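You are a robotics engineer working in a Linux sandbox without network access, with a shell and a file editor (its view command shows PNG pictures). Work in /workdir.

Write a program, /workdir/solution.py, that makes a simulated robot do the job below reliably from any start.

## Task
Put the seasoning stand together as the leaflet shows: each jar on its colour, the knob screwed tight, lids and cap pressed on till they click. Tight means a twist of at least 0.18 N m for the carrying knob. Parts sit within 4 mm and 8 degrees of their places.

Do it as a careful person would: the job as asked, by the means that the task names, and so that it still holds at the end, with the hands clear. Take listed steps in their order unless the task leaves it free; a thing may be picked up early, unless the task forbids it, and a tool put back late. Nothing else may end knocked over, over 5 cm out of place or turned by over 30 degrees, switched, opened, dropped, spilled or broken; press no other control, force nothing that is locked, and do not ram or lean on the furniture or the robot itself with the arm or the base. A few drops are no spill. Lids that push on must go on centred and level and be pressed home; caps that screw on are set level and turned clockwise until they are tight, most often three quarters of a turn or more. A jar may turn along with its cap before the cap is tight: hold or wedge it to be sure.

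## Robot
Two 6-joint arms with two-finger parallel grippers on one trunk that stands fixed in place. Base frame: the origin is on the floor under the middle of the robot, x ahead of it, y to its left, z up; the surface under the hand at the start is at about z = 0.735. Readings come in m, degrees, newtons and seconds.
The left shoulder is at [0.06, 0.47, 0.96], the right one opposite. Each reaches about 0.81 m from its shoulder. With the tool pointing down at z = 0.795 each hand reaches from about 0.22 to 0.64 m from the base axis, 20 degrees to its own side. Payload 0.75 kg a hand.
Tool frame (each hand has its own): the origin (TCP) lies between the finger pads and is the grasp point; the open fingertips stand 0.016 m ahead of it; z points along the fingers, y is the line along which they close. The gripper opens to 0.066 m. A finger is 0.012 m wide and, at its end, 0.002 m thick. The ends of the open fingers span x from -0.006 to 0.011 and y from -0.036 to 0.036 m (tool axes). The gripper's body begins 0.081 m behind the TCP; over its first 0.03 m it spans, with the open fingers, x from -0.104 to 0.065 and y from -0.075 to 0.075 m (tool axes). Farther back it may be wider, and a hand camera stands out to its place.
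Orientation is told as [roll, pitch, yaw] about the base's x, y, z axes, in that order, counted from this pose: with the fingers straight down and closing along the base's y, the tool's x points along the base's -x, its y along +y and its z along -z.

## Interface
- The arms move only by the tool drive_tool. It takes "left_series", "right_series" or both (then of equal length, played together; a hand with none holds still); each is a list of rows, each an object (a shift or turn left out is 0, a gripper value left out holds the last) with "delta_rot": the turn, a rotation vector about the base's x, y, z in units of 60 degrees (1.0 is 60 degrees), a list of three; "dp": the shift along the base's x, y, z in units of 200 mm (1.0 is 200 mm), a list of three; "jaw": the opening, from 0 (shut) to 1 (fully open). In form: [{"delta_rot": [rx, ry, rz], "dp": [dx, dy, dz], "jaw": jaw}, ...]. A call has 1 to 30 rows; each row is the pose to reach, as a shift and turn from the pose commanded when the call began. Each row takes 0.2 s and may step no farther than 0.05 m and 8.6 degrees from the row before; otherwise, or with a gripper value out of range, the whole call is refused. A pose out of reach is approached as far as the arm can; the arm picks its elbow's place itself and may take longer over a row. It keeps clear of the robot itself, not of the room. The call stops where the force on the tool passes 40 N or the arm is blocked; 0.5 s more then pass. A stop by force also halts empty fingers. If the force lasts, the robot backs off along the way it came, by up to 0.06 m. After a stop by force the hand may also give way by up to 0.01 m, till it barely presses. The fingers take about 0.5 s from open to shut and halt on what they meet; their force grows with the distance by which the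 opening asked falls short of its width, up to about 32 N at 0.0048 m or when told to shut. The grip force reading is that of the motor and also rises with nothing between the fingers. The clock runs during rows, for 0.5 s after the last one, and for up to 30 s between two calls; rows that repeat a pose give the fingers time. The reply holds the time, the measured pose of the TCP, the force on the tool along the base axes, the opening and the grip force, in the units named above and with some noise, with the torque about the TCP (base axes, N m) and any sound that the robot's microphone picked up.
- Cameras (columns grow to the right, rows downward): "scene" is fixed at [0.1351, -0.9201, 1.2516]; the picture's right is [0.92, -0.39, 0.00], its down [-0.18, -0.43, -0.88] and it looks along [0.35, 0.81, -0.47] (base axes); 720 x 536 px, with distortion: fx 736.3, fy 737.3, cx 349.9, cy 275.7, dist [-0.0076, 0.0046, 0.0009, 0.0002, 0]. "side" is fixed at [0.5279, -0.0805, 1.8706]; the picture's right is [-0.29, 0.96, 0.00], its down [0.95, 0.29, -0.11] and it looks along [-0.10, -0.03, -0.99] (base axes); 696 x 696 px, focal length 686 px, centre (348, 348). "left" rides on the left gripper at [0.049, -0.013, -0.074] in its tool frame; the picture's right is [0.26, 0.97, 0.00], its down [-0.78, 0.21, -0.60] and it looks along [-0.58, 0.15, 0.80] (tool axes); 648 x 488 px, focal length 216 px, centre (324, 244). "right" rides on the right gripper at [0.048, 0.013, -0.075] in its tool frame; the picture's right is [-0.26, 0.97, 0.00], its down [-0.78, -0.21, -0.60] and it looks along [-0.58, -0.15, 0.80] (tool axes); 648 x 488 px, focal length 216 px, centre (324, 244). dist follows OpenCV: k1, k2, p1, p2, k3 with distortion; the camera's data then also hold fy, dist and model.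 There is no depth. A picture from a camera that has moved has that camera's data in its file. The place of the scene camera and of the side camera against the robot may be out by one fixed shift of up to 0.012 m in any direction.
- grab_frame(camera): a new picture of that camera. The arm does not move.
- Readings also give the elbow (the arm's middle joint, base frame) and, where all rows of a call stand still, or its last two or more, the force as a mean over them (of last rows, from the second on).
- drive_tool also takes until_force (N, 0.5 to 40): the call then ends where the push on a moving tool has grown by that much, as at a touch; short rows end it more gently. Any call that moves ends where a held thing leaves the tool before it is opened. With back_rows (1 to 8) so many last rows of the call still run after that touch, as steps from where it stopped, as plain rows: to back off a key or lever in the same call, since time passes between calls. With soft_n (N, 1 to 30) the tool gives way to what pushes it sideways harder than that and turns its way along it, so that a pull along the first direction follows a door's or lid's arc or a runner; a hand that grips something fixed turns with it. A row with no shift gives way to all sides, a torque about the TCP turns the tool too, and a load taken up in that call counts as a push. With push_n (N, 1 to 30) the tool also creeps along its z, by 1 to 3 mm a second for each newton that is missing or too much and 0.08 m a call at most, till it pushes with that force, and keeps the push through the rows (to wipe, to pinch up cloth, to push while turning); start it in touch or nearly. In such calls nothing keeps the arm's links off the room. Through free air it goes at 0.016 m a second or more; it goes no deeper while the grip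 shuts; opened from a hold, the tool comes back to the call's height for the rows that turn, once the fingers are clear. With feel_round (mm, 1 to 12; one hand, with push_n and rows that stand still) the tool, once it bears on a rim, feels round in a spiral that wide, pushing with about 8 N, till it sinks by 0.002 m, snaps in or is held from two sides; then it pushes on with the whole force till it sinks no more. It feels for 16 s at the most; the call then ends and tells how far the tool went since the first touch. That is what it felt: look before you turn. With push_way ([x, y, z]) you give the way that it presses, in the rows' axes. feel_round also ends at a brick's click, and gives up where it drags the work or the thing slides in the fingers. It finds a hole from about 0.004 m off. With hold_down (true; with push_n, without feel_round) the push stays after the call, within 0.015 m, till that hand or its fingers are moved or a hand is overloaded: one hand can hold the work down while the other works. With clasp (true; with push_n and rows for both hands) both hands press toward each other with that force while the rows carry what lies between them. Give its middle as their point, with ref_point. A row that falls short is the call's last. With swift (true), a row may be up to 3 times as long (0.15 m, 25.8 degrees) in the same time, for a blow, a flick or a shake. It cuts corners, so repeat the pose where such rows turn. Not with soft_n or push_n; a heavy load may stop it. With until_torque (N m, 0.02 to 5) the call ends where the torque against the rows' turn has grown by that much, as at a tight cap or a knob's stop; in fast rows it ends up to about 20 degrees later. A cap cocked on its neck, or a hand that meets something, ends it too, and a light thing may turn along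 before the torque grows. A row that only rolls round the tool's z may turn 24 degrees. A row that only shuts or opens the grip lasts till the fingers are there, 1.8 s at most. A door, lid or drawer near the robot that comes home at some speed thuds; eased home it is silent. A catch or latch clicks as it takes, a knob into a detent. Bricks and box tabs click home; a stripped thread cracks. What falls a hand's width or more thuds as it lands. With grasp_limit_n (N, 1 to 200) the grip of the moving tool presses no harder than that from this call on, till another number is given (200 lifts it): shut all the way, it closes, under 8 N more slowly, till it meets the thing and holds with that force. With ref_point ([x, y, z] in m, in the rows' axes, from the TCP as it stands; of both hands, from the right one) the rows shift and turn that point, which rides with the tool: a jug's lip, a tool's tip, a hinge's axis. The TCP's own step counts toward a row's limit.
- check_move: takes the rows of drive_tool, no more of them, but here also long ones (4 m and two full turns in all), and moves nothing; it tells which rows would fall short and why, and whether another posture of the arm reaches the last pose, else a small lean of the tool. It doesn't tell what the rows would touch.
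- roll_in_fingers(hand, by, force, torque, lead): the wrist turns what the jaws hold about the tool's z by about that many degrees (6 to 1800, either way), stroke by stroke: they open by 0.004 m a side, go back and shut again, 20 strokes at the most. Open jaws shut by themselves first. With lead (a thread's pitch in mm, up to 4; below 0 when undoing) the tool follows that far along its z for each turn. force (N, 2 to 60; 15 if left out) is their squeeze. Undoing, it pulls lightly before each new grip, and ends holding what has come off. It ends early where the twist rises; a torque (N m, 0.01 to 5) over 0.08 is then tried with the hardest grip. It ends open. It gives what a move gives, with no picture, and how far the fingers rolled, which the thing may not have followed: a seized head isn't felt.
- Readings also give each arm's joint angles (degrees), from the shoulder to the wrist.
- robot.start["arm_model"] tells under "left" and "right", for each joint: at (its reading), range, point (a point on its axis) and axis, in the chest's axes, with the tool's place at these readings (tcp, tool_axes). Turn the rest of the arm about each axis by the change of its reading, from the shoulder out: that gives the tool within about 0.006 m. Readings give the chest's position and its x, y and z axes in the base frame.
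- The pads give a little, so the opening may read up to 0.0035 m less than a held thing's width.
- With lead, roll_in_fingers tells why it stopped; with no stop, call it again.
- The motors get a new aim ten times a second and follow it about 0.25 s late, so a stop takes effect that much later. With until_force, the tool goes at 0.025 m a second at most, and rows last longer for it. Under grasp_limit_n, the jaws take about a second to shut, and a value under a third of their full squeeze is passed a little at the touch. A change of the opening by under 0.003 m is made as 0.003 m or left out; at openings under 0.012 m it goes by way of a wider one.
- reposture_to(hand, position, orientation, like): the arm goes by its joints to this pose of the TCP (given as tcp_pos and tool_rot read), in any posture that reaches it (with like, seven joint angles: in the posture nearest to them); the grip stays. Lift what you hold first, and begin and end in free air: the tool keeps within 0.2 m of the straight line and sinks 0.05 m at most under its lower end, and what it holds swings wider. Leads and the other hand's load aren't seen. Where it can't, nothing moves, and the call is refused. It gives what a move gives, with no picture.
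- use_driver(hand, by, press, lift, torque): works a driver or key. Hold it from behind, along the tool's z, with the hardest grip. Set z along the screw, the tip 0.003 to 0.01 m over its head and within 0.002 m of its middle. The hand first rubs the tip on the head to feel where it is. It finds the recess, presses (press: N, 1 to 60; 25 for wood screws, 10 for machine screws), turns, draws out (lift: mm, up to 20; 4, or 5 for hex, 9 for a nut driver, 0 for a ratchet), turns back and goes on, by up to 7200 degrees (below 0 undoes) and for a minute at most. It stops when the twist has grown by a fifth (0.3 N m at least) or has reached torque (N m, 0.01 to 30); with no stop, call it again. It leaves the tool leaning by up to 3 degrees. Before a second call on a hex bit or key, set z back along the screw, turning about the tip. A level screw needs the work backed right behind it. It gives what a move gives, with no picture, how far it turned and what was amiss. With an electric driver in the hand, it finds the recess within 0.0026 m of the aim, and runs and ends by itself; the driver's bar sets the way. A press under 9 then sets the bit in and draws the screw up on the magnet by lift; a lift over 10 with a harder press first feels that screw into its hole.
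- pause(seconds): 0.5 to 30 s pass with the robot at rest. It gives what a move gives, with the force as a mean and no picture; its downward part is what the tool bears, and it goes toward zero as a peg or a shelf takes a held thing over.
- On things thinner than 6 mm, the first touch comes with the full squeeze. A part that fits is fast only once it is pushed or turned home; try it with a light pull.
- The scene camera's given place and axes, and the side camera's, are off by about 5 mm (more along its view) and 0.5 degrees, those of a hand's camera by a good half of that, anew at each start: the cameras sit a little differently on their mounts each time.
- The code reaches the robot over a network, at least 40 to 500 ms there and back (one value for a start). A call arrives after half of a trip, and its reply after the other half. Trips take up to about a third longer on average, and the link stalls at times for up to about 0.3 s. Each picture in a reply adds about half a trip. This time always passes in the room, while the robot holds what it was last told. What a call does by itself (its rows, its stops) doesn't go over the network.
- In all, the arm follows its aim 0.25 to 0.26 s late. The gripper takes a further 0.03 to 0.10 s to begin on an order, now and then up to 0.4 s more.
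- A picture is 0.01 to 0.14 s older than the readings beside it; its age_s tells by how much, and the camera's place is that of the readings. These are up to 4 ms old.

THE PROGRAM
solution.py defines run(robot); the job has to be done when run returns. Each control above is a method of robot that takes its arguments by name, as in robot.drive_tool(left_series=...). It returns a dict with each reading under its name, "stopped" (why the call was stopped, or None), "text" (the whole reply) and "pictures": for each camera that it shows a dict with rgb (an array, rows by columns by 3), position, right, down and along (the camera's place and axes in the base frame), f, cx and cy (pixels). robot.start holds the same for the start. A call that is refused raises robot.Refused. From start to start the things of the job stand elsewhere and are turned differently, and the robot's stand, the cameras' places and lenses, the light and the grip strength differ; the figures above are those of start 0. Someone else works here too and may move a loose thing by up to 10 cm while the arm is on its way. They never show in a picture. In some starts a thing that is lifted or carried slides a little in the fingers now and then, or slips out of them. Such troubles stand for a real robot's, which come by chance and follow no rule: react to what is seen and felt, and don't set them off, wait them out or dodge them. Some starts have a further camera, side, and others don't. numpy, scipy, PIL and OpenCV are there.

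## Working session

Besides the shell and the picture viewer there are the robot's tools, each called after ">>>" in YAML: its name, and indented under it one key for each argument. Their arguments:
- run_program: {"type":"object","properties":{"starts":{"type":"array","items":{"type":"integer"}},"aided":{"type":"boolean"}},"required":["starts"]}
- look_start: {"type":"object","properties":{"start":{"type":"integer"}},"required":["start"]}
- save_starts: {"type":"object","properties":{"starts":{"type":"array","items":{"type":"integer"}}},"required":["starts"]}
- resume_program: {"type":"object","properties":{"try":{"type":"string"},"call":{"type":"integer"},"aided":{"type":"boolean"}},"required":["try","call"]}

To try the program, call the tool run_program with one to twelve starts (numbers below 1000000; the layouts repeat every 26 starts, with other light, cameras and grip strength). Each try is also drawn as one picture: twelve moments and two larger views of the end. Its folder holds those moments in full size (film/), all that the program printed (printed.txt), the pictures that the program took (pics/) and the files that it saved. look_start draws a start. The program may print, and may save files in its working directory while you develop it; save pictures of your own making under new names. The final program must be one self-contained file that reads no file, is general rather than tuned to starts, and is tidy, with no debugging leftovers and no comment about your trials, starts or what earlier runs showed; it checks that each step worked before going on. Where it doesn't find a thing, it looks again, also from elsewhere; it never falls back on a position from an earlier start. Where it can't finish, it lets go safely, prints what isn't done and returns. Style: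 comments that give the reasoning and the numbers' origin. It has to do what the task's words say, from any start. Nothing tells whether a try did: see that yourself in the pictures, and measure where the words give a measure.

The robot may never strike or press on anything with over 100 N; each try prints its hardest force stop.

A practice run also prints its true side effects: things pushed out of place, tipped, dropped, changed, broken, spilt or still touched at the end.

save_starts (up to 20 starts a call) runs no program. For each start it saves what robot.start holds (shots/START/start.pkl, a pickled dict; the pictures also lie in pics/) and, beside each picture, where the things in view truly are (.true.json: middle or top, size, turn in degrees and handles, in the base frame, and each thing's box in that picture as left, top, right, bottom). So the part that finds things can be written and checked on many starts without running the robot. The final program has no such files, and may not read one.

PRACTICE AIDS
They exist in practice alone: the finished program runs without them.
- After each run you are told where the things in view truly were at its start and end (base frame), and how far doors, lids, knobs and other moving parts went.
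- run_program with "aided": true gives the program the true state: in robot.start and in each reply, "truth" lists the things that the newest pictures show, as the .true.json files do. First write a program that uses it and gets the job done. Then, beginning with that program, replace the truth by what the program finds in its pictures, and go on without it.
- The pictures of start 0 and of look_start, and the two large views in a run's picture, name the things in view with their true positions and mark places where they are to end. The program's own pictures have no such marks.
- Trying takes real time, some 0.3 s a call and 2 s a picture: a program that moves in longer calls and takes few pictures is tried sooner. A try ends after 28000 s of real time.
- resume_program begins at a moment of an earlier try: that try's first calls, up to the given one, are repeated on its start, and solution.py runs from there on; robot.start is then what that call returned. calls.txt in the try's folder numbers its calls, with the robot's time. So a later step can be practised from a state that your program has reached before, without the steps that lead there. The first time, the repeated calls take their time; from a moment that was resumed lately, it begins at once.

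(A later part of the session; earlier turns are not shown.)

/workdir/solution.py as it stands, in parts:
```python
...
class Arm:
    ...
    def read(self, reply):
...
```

```bash
cd /workdir && cat src/h_hand.py src/i_screw.py
```

```text
# ---------------------------------------------------------------- taking and setting down

class Missed(Exception):
    """Something didn't go as planned; the parts that it names have to be looked for again."""

    def __init__(self, why, *lost):
        super().__init__(why)
        self.lost = lost


def feel_load(arm):
    if arm.held and arm.width < max(arm.held_width - 7 * MM, arm.held_width / 2):
        raise Missed(f"the {arm.held.name} slipped out of the fingers", arm.held)


def free_move(world, arm, pose):
    stopped = travel(world, arm, pose)
    feel_load(arm)
    if stopped and "reach" not in stopped:
        raise Missed(f"the {arm.side} hand met something on its way")


def rest(world, arm):
    """Out of the other hand's way, high over the arm's own end of the table."""
    pose = pointing([0.27, world.bench.pose[1, 3] + np.sign(SHOULDERS[arm.side][1]) * 0.38, 0.99], 0, 0)
    if np.linalg.norm(difference(pose, arm.true_pose())[:3]) > 30 * MM:
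        free_move(world, arm, pose)


def check(world, arm, *things):
    """Look at parts, which have to be about where they are expected as far as they are in sight."""
    feel_load(arm)
    view = world.look(arm, *things)
    lost = [thing for thing in things if view.fits[thing].share < 0.5 and view.fits[thing].count >= 12]
    if lost:
        raise Missed(f"the {lost[0].name} isn't seen where it was", *lost)
    return view


def mind_neighbours(world, view, point):
    """Before the hand goes down among loose parts, see that they still stand where they stood."""
    moved = []
    for other in world.known()[3:]:
        if not (other in world.stand or other.holder or other in view.fits) and np.linalg.norm(other.middle - point) < 0.14:
            world.loosen(other, 1 * MM)
            found = world.measure(view, other)
            if found.count > 25 and found.share < 0.35 and other.alarms < 2:
                other.alarms += 1
                moved.append(other)
    if moved:
        raise Missed(f"the {moved[0].name} has been moved", *moved)


def back_off(arm):
    glide(arm, *(stand_off(arm.true_pose(), share) for share in (0.5, 1)))


def take(world, thing, move):
    """Come up to a part along the fingers, looking on the way, grip it and lift it free."""
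    arm = move.arm

    def tool(share=0.0):
        return stand_off(thing.pose @ move.tool, share)

    rest(world, world.other(arm))
    arm.opening = move.opening
    free_move(world, arm, tool(1))
    world.loosen(thing, 0.5 * MM)
    mind_neighbours(world, check(world, arm, thing), thing.middle)
    for share in (0.5, 0):
        glide(arm, tool(share))
        check(world, arm, thing)
    settle(arm, tool())
    if np.linalg.norm(miss_at(arm, tool(), GRIP_POINT)[:3]) > 4.5 * MM:
        back_off(arm)
        raise Missed(f"the {arm.side} hand doesn't get round the {thing.name}")
    lift = Spot(thing, np.eye(4), thing.mouths).lift
    arm.grip(0)
    if abs(arm.width - move.grip.width) > 6 * MM:
        arm.grip(move.opening)
        back_off(arm)
        raise Missed(f"the fingers didn't close on the {thing.name} as they should", thing)
    # The fingers have pushed the part to their middle.
    pose = arm.true_pose()
    aside = apply(inverse(pose) @ tool(), GRIP_POINT)[1]
    world.hand_over(thing, frame(pos=-aside * pose[:3, 1]) @ thing.pose, arm)
    world.doubt(thing, spread(0.8 * MM, 1 * DEG))
    if thing in world.stand:
        world.stand.remove(thing)
    if any(mouth.on in world.stand for mouth in thing.mouths):
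        world.jostle(1 * MM)
    arm.held, arm.held_width, arm.held_opening = thing, arm.width, move.opening
    arm.drive.weigh(0.6)
    glide(arm, shift(0, 0, lift) @ pose)
    world.loosen(thing, 1 * MM)
    check(world, arm, thing)
    thing.mouths = ()


class Carry:
    """A part in a hand on its way to a spot."""

    def __init__(self, world, thing, spot):
        self.world, self.thing, self.arm, self.spot = world, thing, thing.holder, spot
        grip = Grip(inverse(thing.place), self.arm.held_width + 1 * MM, 0)
        self.cost, hold, self.opening = best_hold(world, thing, self.arm, grip, spot, 72)
        self.spin = hold @ thing.place

    def tool(self, foot):
        """The tool's pose that has the part square to its spot, with its foot at a point."""
        return frame((self.spot.pose @ self.spin)[:3, :3], foot) @ inverse(self.thing.place)

    def look(self, shaken=0.15 * MM):
        world, arm, on = self.world, self.arm, self.spot.on
        world.loosen(self.thing, shaken)
        if on in world.stand:
            world.jostle(shaken / 2)
        view = check(world, arm, *[world.base][:on in world.stand], self.thing)
        if on.kind is POT:  # it has more play in its hole than the cap has on it
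            world.measure(view, on, bold=False)
        if leeway(arm.joints_for(self.tool(self.spot.pose[:3, 3]))) < -5 * DEG:
            raise Missed(f"the {self.thing.name} doesn't reach its place as it is held now")
        return view

    def move(self, foot, within, **options):
        inch(self.arm, self.tool(foot), self.thing.place[:3, 3], np.array([within, within, 1.5 * MM]), **options)
        feel_load(self.arm)

    def approach(self):
        free_move(self.world, self.arm, self.tool(self.spot.pose[:3, 3] + self.spot.lift * UP))
        mind_neighbours(self.world, self.look(1 * MM), self.spot.pose[:3, 3])

    def sink(self, foot):
        """Go down to a point in short steps, which can't press hard if something is in the way. Gives whether it got near."""
        while (left := self.thing.pose[2, 3] - foot[2]) > 6 * MM:
            step = min(left, 18 * MM)
            glide(self.arm, self.tool(foot + (left - step) * UP), pace=6 * MM, touching=True)
            feel_load(self.arm)
            if self.thing.pose[2, 3] - foot[2] > left - step / 3:
                return left < 10 * MM
        return True

    def hover(self, mouth, aside):
        """Hold the foot just over a mouth, as nearly centred as the play calls for."""
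        within = max(0.6, 0.55 * mouth.play) * MM
        for _ in range(3):
            settle(self.arm, self.tool(mouth.place + aside + 3 * MM * UP), self.thing.place[:3, 3],
                   np.array([within, within, 1.4 * MM]), tries=3)
            self.look()
            if np.linalg.norm((self.thing.pose[:3, 3] - mouth.place - aside)[:2]) < within + 0.3 * MM:
                return

    def circle(self, place, radius):
        """Bear down lightly and circle round a place, so that the foot drops in if it stands on a rim.

        The shoulder has the most friction. It keeps its aim, and so the push, while the other joints do the circling.
        """
        arm, foot = self.arm, self.thing.place[:3, 3]
        q = arm.joints_for(self.tool(np.r_[place[:2], self.thing.pose[2, 3]]))
        tool, scale = forward(arm.side, q), np.repeat([0.3 * MM, 2 * DEG], 3)
        rates = carry(tool[:3, 3], apply(tool, foot)) @ jacobian(arm.side, q) * [1, 0, 1, 1, 1, 1]
        ring = np.outer([0.5] + [1] * 9 + [0], [radius, radius]) * rot_z(np.arange(11) * 45 * DEG)[:, :2, 0]
        sway = ring @ (np.linalg.pinv(rates / scale[:, None]) / scale)[:, :2].T
        arm.follow([q, q, *(q + arm.yielding(q, foot, -4.5 * UP) + sway)], touching=True)
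        feel_load(arm)

    def enter(self, mouth):
        """Bring the foot into a mouth. The arm is too coarse to be sure of that, so it pecks and circles till it is in.

        The plate is held too far from its hole to bear being pushed; it is only pecked with.
        """
        def depth():
            return mouth.place[2] - self.thing.pose[2, 3]

        arm, first, radii = self.arm, mouth.place, () if self.thing.kind is PLATE else (1.5 * MM, 3 * MM, 4.5 * MM)
        for attempt in range(6 if radii else 14):
            aside = 0.1 * MM * attempt * rot_z(2.4 * attempt)[0]  # an ever wider spiral
            if np.linalg.norm(mouth.place - first) > 10 * MM or not self.sink(mouth.place + 5 * MM * UP):
                break
            self.hover(mouth, aside)
            for deep in (4 * MM, 6.5 * MM):
                self.move(mouth.place + aside - deep * UP, 0.5 * MM, pace=2.5 * MM, touching=True)
                if not 0.5 * MM < depth() < 4 * MM:
                    break
            if radii and depth() < 4 * MM:
                for radius in radii:
                    self.circle(mouth.place + aside, radius)
                    if depth() > 4 * MM:
                        break
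                arm.push(arm.q, GRIP_POINT, 0 * UP, rows=2)
            self.look(0.7 * MM)
            if depth() > 3 * MM:
                return
            glide(arm, shift(0, 0, depth() + 3.5 * MM) @ arm.true_pose(), touching=True)
        raise Missed(f"the {self.thing.name} doesn't go in")

    def lower(self):
        self.sink(self.spot.pose[:3, 3])
        if self.thing.pose[2, 3] - self.spot.pose[2, 3] > 1 * MM:
            glide(self.arm, self.tool(self.spot.pose[:3, 3]), pace=6 * MM, touching=True)
        feel_load(self.arm)

    def press(self):
        """Push straight down, ever harder, till it clicks. Gives whether it did."""
        arm, foot = self.arm, self.thing.place[:3, 3]
        q, clicks, start = arm.q, arm.clicks, self.thing.pose[:2, 3]
        for force in range(6, 35, 4):  # such fits take 5 to 25 N
            stopped = arm.push(q, foot, -force * UP)
            if stopped or arm.clicks > clicks or np.linalg.norm(self.thing.pose[:2, 3] - start) > 4 * MM:
                break
        arm.push(q, foot, 0 * UP)
        return arm.clicks > clicks

    def let_go(self):
        world, arm, thing, spot = self.world, self.arm, self.thing, self.spot
        pose = spot.seat @ self.spin
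        if not spot.mouths:
            pose[:2, 3] = thing.pose[:2, 3]
        arm.grip(self.opening)
        arm.drive.weigh(0)
        world.put(thing, pose, spread(0.8 * MM, 0.5 * DEG if thing is world.plate else np.array([1.2, 1.2, 6]) * DEG), spot.on)
        arm.held, thing.mouths = None, spot.mouths
        if spot.on in world.stand:
            world.stand.append(thing)
            world.jostle(0.5 * MM)
        back_off(arm)
        check(world, arm, *[world.base][:thing in world.stand], *[thing][:not thing.fast])

    def set_down(self):
        """Take the part to its spot and leave it there; one that goes on a jar or the pot is pressed home."""
        clicks = self.arm.clicks
        self.approach()
        for mouth in self.spot.mouths:
            self.enter(mouth)
        self.lower()
        if self.spot.snaps:
            for _ in range(3):
                if self.arm.clicks > clicks or self.press():
                    break
                self.look(1 * MM)
                self.move(self.spot.pose[:3, 3], 0.5 * MM, touching=True)
            self.thing.fast = self.arm.clicks > clicks
        self.let_go()


# ---------------------------------------------------------------- screwing the knob

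LEAD = 1 * MM  # an M6 thread
TWIST = 0.25  # N m: safely over the 0.18 that is asked
PRESS = 12  # N: about three times the stand's weight, well within what the fingers hold


class Wrench:
    """A hand that turns the knob stroke by stroke. It can't reach there upright, so it swings round the stud."""
    OPENING = 47 * MM

    def __init__(self, world, knob):
        self.world, self.knob = world, knob
        self.home = world.base.pose[:2, 3]
        spins, options = np.arange(-180, 180, 10) * DEG, []
        for arm, grip in itertools.product(world.arms, GRIPS[KNOB]):
            if grip.width > 30 * MM and abs(grip.pose[2, 2]) > 0.7:
                tools = shift(*self.home, MAT_TOP + PLATE_TOP * MM) @ frame(rot_z(spins)) @ grip.pose
                costs = posture_costs(arm, tools, 5 * MM)
                for first, count in itertools.product(range(len(spins)), range(5, 17)):
                    worst = np.take(costs, range(first, first + count), mode="wrap").max()
                    options.append((worst + 16 / count, spins[first], (count - 1) * 10 * DEG, arm, grip))
        _, self.low, span, self.arm, self.grip = min(options, key=lambda option: option[0])
        self.high = self.low + span

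    def tool(self, angle):
        return frame(rot_z(angle), [*self.world.base.pose[:2, 3], self.knob.pose[2, 3]]) @ self.grip.pose

    def arc(self, start, end, step):
        angles = np.linspace(start, end, int(abs(end - start) / step) + 2)[1:]
        return self.arm.joints_for(np.array([self.tool(angle) for angle in angles]))

    def turn(self):
        """Turn clockwise till the stroke ends or the twist rises. Gives why the robot stopped, or None.

        The base lies loose. So the hand presses it onto the mat meanwhile, and leans toward where it lay at first.
        """
        arm = self.arm
        force = np.r_[np.clip((self.home - self.world.base.pose[:2, 3]) / (2 * MM), -6, 6), -PRESS]
        path = self.arc(self.high, self.low, (3 if self.gap() < 2 * MM else 6) * DEG)
        arm.push(arm.q, GRIP_POINT, force, rows=2)
        stopped = arm.follow([q + arm.yielding(q, GRIP_POINT, force) for q in path], touching=True, until_torque=TWIST)
        if not stopped:
            arm.push(arm.q, GRIP_POINT, 0 * force, rows=2)
        return stopped

    def gap(self):
        """How far the knob has yet to go down to the plate."""
        return self.knob.pose[2, 3] - MAT_TOP - PLATE_TOP * MM

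    def angle(self):
        spin, middle = (self.arm.true_pose() @ inverse(self.grip.pose))[:3, :3], (self.low + self.high) / 2
        return middle + wrap(np.arctan2(spin[1, 0], spin[0, 0]) - middle)

    def stroke(self):
        """Grip, turn clockwise, let go and look. Gives whether the twist rose."""
        world, arm, knob = self.world, self.arm, self.knob
        if self.angle() < self.high - 5 * DEG:
            arm.follow(self.arc(self.angle(), self.high, 6 * DEG))
        settle(arm, self.tool(self.high), tries=3)
        arm.grip(0)
        stopped = self.turn()
        sunk = LEAD * (self.high - self.angle()) / (2 * np.pi)
        arm.grip(self.OPENING)
        knob.place = shift(0, 0, -sunk) @ knob.place
        world.doubt(knob, spread(0.15 * MM, 0.1 * DEG))
        world.doubt(world.plate, spread(0.1 * MM, [0, 0, 0.2 * DEG]))
        world.jostle(2 * MM if stopped else 1 * MM, 4 * DEG if stopped else 0.6 * DEG)
        check(world, arm, world.base, knob)
        return bool(stopped) and "torque" in stopped


def screw(world, knob):
    """Turn the knob down till the twist rises at the very start of a stroke, just as it did in the one before."""
    wrench, was_tight = Wrench(world, knob), False
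    arm = wrench.arm
    rest(world, world.other(arm))
    arm.opening = wrench.OPENING
    free_move(world, arm, stand_off(wrench.tool(wrench.high)))
    check(world, arm, knob)
    glide(arm, *(stand_off(wrench.tool(wrench.high), share) for share in (0.5, 0)))
    try:
        for _ in range(int(10 * 2 * np.pi / (wrench.high - wrench.low))):  # six turns should do
            tight = wrench.stroke()
            if tight and was_tight and wrench.high - wrench.angle() < 25 * DEG:
                knob.fast = wrench.gap() < 2 * MM  # higher up, it would only be jammed
                break
            was_tight = tight
    finally:
        back_off(arm)
```

```bash
cd /workdir && cat src/j_find.py
```

```text
# ---------------------------------------------------------------- finding things

def grid(x0, x1, y0, y1, step):
    return np.array([(x, y, 0) for x in np.arange(x0, x1, step) for y in np.arange(y0, y1, step)])


def outline_scores(view, solids, motions, most, covers=()):
    """How well the solids' edges lie on the picture's after each of many small motions, and the share in sight."""
    points, tangents = visible_edges(view, solids, covers, most=most)
    if len(points) < 8:
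        return np.zeros((2, len(motions)))
    along = view.project(points + 1e-4 * tangents) - view.project(points)
    ways = np.round(np.arctan2(along[:, 1], along[:, 0]) / (np.pi / 8)).astype(int) % 8
    found = []
    for batch in np.array_split(motions, 1 + len(motions) // 400):
        pixels = view.project(apply(batch, points))
        x, y = np.moveaxis((pixels + 0.5).clip(0, view.size - 1).astype(int), -1, 0)
        shown = view.shows(pixels)
        found.append([(view.edge_map[y, x, ways] * shown).sum(1) / (100 * (shown.sum(1) + 4)), shown.mean(1)])
    return np.hstack(found)


def find_bench(view):
    """The mat's pose in the scene camera's picture, wherever it lies within the arms' reach."""
    best = []
    for angle in np.arange(-6, 7, 2) * DEG:
        pose, shifts = frame(rot_z(angle), [0.48, 0, MAT_TOP]), frame(pos=grid(-0.12, 0.12, -0.3, 0.3, 5 * MM))
        scores = np.prod(outline_scores(view, [(shape, pose) for shape in BENCH.seen + BASE.seen], shifts, 150), 0)
        best.append((scores.max(), shifts[scores.argmax()] @ pose))
    return max(best, key=lambda found: found[0])[1]


# A part's colour as log(R/G), log(B/G) and log(G), each less the mat's in the same picture, which takes out
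# the camera's cast; then the radius and height (mm) of a ring of points that lie within that colour.
TINTS = {"spoon": (0.53, -0.49, -0.3, 3, 45), "plate": (0.38, -0.42, 0.3, 9, 5), "pot": (-0.49, 0.49, -0.5, 6, 35),
         "cap": (0.37, -0.85, 0, 7, 12), "pickle": (0.05, -0.47, 0.1, 12, 30), "chilli": (0.72, -0.26, -0.2, 12, 30),
         "sugar": (0.24, 0.09, 0.5, 12, 30), "lid": (0.25, 0.14, -0.1, 19, 9), "knob": (0.56, -0.09, -0.4, 8, 78),
         "peanut": (0.38, -0.19, 0.2, 12, 30), "spacer": (0.42, -0.28, 0.1, 7, 20)}


def ground(world, places, skip):
    """The height of what a part would lie on at each place."""
    heights = np.full(len(places), TABLE_TOP)
    for thing in {world.bench, world.base, world.plate} - {skip}:
        slab, local = thing.kind.seen[0], apply(inverse(thing.pose), places)
        over = ((local > slab.low) & (local < slab.high))[:, :2].all(1)
        heights[over] = np.maximum(heights[over], thing.pose[2, 3] + slab.high[2])
    return heights


def mat_pixels(world, view):
    mat = apply(world.bench.pose, grid(-0.08, 0.19, -0.41, 0.41, 10 * MM))
    pixels = view.project(mat[ground(world, mat, None) < MAT_TOP + 5 * MM])
    return pixels[view.shows(pixels)]


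class Search:
    """Looks for a part in pictures taken from several sides: by its colour first, then by its outline."""

    def __init__(self, world, views, thing):
        self.world, self.views, self.thing, self.kind = world, views, thing, thing.kind
        *tint, radius, height = TINTS[thing.name.split()[0]]
        self.ring = circle(0, 0, height * MM, radius * MM)[::max(3, int(radius)), :3]
        self.colours = [self.colour_map(view, tint) for view in views]
        self.others = [other for other in world.known() if other is not thing]

    def colour_map(self, view, tint):
        logs = np.log(view.smooth + 4)
        logs = np.dstack([logs[..., 0] - logs[..., 1], logs[..., 2] - logs[..., 1], logs[..., 1]])
        mat = view.pick(logs, mat_pixels(self.world, view))
        # Of what lies there, the greener half is mat for sure.
        off = logs - np.median(mat[mat[:, 0] <= np.median(mat[:, 0])], 0) - tint
        return np.float16(np.exp(-0.5 * ((off / [0.14, 0.12 + 0.15 * abs(tint[1]), 0.9]) ** 2).sum(2)))

    def colour(self, poses):
        """How well the colour suits each pose in each picture, and how much that picture counts."""
        points, found = apply(poses, self.ring), []
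        for view, colours in zip(self.views, self.colours):
            pixels = view.project(points)
            shown = view.shows(pixels).mean(1)
            near = (0.25 / np.linalg.norm(points[:, 0] - view.eye, axis=1)).clip(0, 1) ** 2
            found.append([view.pick(colours, pixels).mean(1, dtype=float), near * shown ** 2])
        return np.moveaxis(found, 1, 0)

    def scores(self, pose, motions, covered=False):
        """How well the part suits the pictures after each motion; if covered, with an eye to what stands in front of it."""
        colours, weights = self.colour(motions @ pose)
        outlines, covers = np.zeros(colours.shape), [solid for other in self.others if covered for solid in other.seen()]
        bare = np.array([1.01 - hidden(apply(pose, self.kind.skin), view.eye, covers, -1 * MM).mean() for view in self.views])
        weights *= (bare / bare.max())[:, None] ** 3
        for k in np.argsort(-weights.mean(1))[:5]:
            outlines[k], shown = outline_scores(self.views[k], [(shape, pose) for shape in self.kind.seen], motions, 30, covers)
            weights[k] *= shown
        weights *= outlines != 0
        return (weights * outlines * (0.25 + colours)).sum(0) / (weights.sum(0) + 0.3)

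    def resting(self):
        """The ways in which the part may rest, each with its middle over the origin and its lowest point at zero."""
        rots = [np.eye(3)] if self.kind is not PLATE else list(rot_z(np.arange(-40, 41, 4) * DEG))
        if self.kind not in (LID, PLATE):
            rots += list(rot_z(np.arange(0, 360, 20) * DEG) @ rot_y(np.pi / 2))
        poses = frame(np.array(rots)) @ shift(*-self.kind.middle)
        poses[:, 2, 3] -= apply(poses, self.kind.skin)[..., 2].min(1)
        return poses

    def free(self, middles, margin):
        """Which of these places no other part takes up. One of the same kind would be found a second time."""
        return np.min([distance_to(other.kind, other.pose, middles) - (other.kind is self.kind) * 3 * MM
                       for other in self.others], 0) > margin

    def candidates(self, places):
        places[:, 2] = ground(self.world, places, self.thing)
        found = []
        for pose in self.resting():
            free = self.free(places + apply(pose, self.kind.middle), 2 * MM)
            colours, weights = self.colour(frame(pos=places[free]) @ pose)
            likely = places[free][(colours * weights).sum(0) > 0.3 * weights.sum(0) + 0.02]
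            # An outline hardly changes within 60 mm, so the places share it tile by tile.
            tiles = np.floor(likely[:, :2] / (60 * MM)) @ [1, 100]
            for tile in np.unique(tiles):
                here = likely[tiles == tile]
                middle = here.mean(0)
                scores = self.scores(shift(*middle) @ pose, frame(pos=here - middle))
                found.append((scores.max(), shift(*here[scores.argmax()]) @ pose))
        return sorted(found, key=lambda candidate: -candidate[0])

    def refine(self, pose, grounded=True):
        """Random tries round a pose, ever closer: the part may also lean on the mat's edge."""
        for size in (1, 1, 0.6, 0.35, 0.2):
            steps = self.world.rng.normal(size=(200, 6)) * size * np.r_[[2.5 * MM] * 3, [6 * DEG] * 3]
            steps[0], middle = 0, apply(pose, self.kind.middle)
            motions = frame(Rotation.from_rotvec(steps[:, 3:]).as_matrix(), middle + steps[:, :3]) @ shift(*-middle)
            if grounded:  # it has to touch the ground, and would rather have its middle low
                points = apply(motions @ pose, self.kind.skin)
                under = ground(self.world, points.reshape(-1, 3), self.thing).reshape(points.shape[:2])
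                motions[:, 2, 3] -= (points[..., 2] - under).min(1)
            scores = self.scores(pose, motions, covered=True) - 15 * grounded * (apply(motions, middle)[:, 2] - middle[2])
            pose = motions[scores.argmax()] @ pose
        return scores.max(), pose

    def right_way_round(self, pose):
        """A lying jar's contents look alike from both ends; the empty neck of the glass tells where its mouth is.

        The neck is faint, so the contents are first fitted closely in each picture.
        The spacer is alike at both ends, and easier to stand up if its top lies toward the robot.
        """
        if pose[2, 2] > 0.5 or self.kind not in (JAR, SPACER):
            return pose
        body, middle = self.kind.seen[0], apply(pose, self.kind.middle)
        flip, votes = frame(rot_y(np.pi), [0, 0, body.profile[:, 1].sum()]), -pose[0, 2]
        if self.kind is JAR:
            cov, votes = spread(np.array([3, 3, 7]) * MM, 3 * DEG, pose[:3, :3]), 0
            for view, weight in zip(self.views, self.colour(pose[None])[1][:, 0]):
                fitted = fit(view, [(body, pose)], view.covers(), cov, middle, self.world.rng).motion @ pose
                for sign, end in ((1, fitted), (-1, fitted @ flip)):
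                    votes += sign * weight * np.prod(outline_scores(view, [(NECK, end)], np.eye(4)[None], 60, [(body, end)]))
        return pose if votes >= 0 else pose @ flip

    def best(self, places, hints=()):
        """The score and pose of the likeliest find among these places, or at one of the poses hinted at."""
        found = [self.refine(pose) for _, pose in self.candidates(places)[:6]] + [self.refine(pose, False) for pose in hints]
        found = [(score, pose) for score, pose in found if self.free(apply(pose, self.kind.middle)[None], 0)]
        score, pose = max(found, key=lambda find: find[0], default=(0, np.eye(4)))
        return score, self.right_way_round(pose)


def viewpoint(world, point, away):
    """The arm and pose that point at a place from so far away with least strain. There the fingers don't hide it."""
    options = []
    for arm in world.arms:
        way = point - SHOULDERS[arm.side]
        poses = np.array([pointing(point, np.arctan2(way[1], way[0]) * share, tilt * DEG) @ shift(0, 0, -away)
                          for share in (0.4, 0.7, 1) for tilt in range(0, 51, 5)])
        costs = posture_costs(arm, poses, 0) + np.where(clearance(world, poses, hand_balls(FULLY_OPEN)) < FAR, 9, 0)
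        options.append((costs.min(), arm.side, arm, poses[costs.argmin()]))
    return min(options)[2:]


def look_round(world, places, away=0.2):
    """Pictures of places on the bench (x, y in mm) from above, all placed by the bench as it is known in the end."""
    places = np.clip(places, [-200, -480], [130, 360]) * MM
    stations, views = [viewpoint(world, apply(world.bench.pose, [x, y, 0]), away) for x, y in places], []
    for arm in dict.fromkeys(arm for arm, _ in stations):
        rest(world, world.other(arm))
        arm.opening = FULLY_OPEN
        for pose in (pose for user, pose in stations if user is arm):
            free_move(world, arm, pose)
            view = world.look(arm)
            if view.placed and len(mat_pixels(world, view)) > 30:
                views.append((view, inverse(world.bench.pose) @ view.pose))
    for view, pose in views:
        view.pose = world.bench.pose @ pose
    return [view for view, _ in views]


# A picture shows about 180 by 400 mm of the table clear of the fingers, so these show every place at least twice.
# Each arm begins where the base or the plate is in sight, which place its camera best.
STATIONS = [(-40, -60), (-40, 140), (-40, 300), (110, 260), (130, 90), (130, -80), (130, -240), (130, -400), (0, -400),
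            (0, -240), (-140, -400), (-140, -260), (-140, -120), (-140, 40)]
# What has been dropped may have rolled to the table's front edge or its ends.
OUTSKIRTS = [(-140, 200), (-100, 360), (-200, 330), (-200, 170), (-200, 20), (-200, -140), (-200, -300), (-200, -460)]
# The score of a find: true ones reach 0.33 to 0.6, look-alikes 0.3 at the most. Near that line, a closer look decides.
FAINT, LIKELY, PLAIN = 0.18, 0.31, 0.36


def locate(world, thing, views, places, hints=()):
    """Search pictures for a part and, if it is there, note its pose. Gives whether it was found."""
    def search(views, places, hints):
        return Search(world, views, thing).best(places, hints) if views else (0, np.eye(4))

    score, pose = search(views, places, hints)
    lying, middle = pose[2, 2] < 0.5, apply(pose, thing.kind.middle)
    if score > FAINT and (score < PLAIN or lying and thing.kind is JAR):  # a jar's glass shows only from close by
        at, along = apply(inverse(world.bench.pose), middle)[:2] / MM, pose[:2, 2] if lying else np.array([0, 1])
        close = look_round(world, [at + reach * along - [15, 0] for reach in (-45, 0, 45)], 0.14)
        score, pose = search(close, grid(-0.03, 0.03, -0.03, 0.03, 4 * MM) + middle, [pose])
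    if score > LIKELY:
        world.put(thing, pose, spread(2.5 * MM, (1 if thing is world.plate else 3) * DEG))
    return score > LIKELY


def table(world, front=-0.23, left=0.44):
    """Places on the table, out to so far in front of and to the left of the bench's origin."""
    return apply(world.bench.pose, grid(front, 0.25, -0.58, left, 4 * MM))


def find_again(world, thing, spots=()):
    """Look for a part round where it was last, then everywhere. It may also be in or on top of one of the spots."""
    seats, found = [(spot.seat, spot.mouths) for spot in spots], False
    hints = [shift(0, 0, up) @ seat for seat, _ in seats for up in (0, 9.5 * MM)]
    if thing in world.stand:
        world.stand.remove(thing)
    if thing.place is not None:
        was, middle = thing.pose, thing.middle
        seats, hints = [(was, thing.mouths)] + seats, [was] + hints
        thing.holder, thing.place, thing.mouths = None, was if thing is world.plate else None, ()
        places = apply(inverse(world.bench.pose), middle)[:2] / MM + [(-70, -60), (50, -60), (50, 60), (-70, 60)]
        found = locate(world, thing, look_round(world, places), grid(-0.15, 0.15, -0.15, 0.15, 4 * MM) + middle, hints)
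    if found or locate(world, thing, look_round(world, STATIONS + OUTSKIRTS), table(world, -0.31, 0.58), hints):
        for seat, mouths in seats:
            if mouths and np.linalg.norm((thing.pose - seat)[:2, 3]) < 6 * MM:
                thing.mouths = mouths
        if any(mouth.on in world.stand for mouth in thing.mouths):
            world.stand.append(thing)


def find_stand(world):
    """The stand has been pushed. Search for its outline round where it was; all that is on it has gone along."""
    views, found = look_round(world, STATIONS[:2] + [(-40, -200)]), []
    shifts = frame(pos=grid(-0.11, 0.11, -0.11, 0.11, 3 * MM))
    for angle in np.arange(-30, 31, 2) * DEG:
        motion = nudge(np.r_[0, 0, 0, 0, 0, angle], world.base.middle)
        solids = [(shape, motion @ pose) for part in world.stand for shape, pose in part.seen()]
        scores = sum((np.prod(outline_scores(view, solids, shifts, 80), 0) for view in views), np.zeros(len(shifts)))
        found.append((scores.max(), shifts[scores.argmax()] @ motion))
    motion = max(found, key=lambda find: find[0])[1]
    for part in world.stand:
        part.place = motion @ part.place
    world.jostle(4 * MM)
    look_round(world, STATIONS[:1])


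def lay_out(world):
    """Find the bench. The base, the plate and the spoons are laid out on it in holders, which the hand cameras go on to check."""
    bench = world.bench
    bench.place = find_bench(View(world.robot.start["pictures"]["scene"]))
    world.doubt(bench, spread([20 * MM, 20 * MM, 0], [0, 0, 1 * DEG]))
    world.put(world.base, bench.pose, spread([3 * MM, 3 * MM, 0], [0, 0, 1 * DEG]))
    world.put(world.plate, bench.pose @ shift(*np.array(RAILS) * MM), spread([3 * MM, 3 * MM, 0.5 * MM], [0, 0, 1 * DEG]))
    for k, at in enumerate(COLLARS):
        spoon, spot = world.add(f"spoon {k + 1}", SPOON), collar(world, at)
        world.put(spoon, spot.seat, spread([0.7 * MM, 0.7 * MM, 0.3 * MM], [1.5 * DEG, 1.5 * DEG, 4 * DEG]))
        spoon.mouths = spot.mouths
    # The most striking parts are listed, and so looked for, first: then the plainer can't be taken for them.
    for name, kind in {"pot": POT, "cap": CAP, "pickle jar": JAR, "chilli jar": JAR, "sugar jar": JAR,
                       **{f"lid {k + 1}": LID for k in range(4)}, "knob": KNOB, "peanut jar": JAR, "spacer": SPACER}.items():
        world.add(name, kind)


def survey(world):
    """Look for all the loose parts; for those that aren't found, look again from nearer by."""
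    for away in (0.2, 0.16):
        missing = [thing for thing in world.things if thing.place is None]
        try:
            views = look_round(world, STATIONS, away) if missing else []
            for thing in missing:
                locate(world, thing, views, table(world))
        except Missed as trouble:
            print(f"Setback: {trouble}")
```

```bash
cd /workdir && cp -r src src_bak6 && python - <<'E'
p='src/a_geom.py'
s=open(p).read()
doc='''"""Puts the seasoning stand together in the leaflet's order.

The arms' readings are degrees off and the parts have about a millimetre of play. So everything is measured with the hand
cameras, by fitting the parts' edges, and one filter keeps track of both the arms' errors and the parts' poses. Each
step is checked by sight, by the fingers' width, by its click or by its twist, and is planned anew if it went wrong.
"""
'''
if not s.startswith('"""'):
    open(p,'w').write(doc+s)
E
cat src/[a-y]_*.py > solution.py; python -m py_compile solution.py; wc solution.py; awk 'length>130' solution.py | wc -l; python -m pyflakes solution.py 2>&1 | head
```

```text
  2242  14949 112366 solution.py
1
python3.13: No module named pyflakes
```

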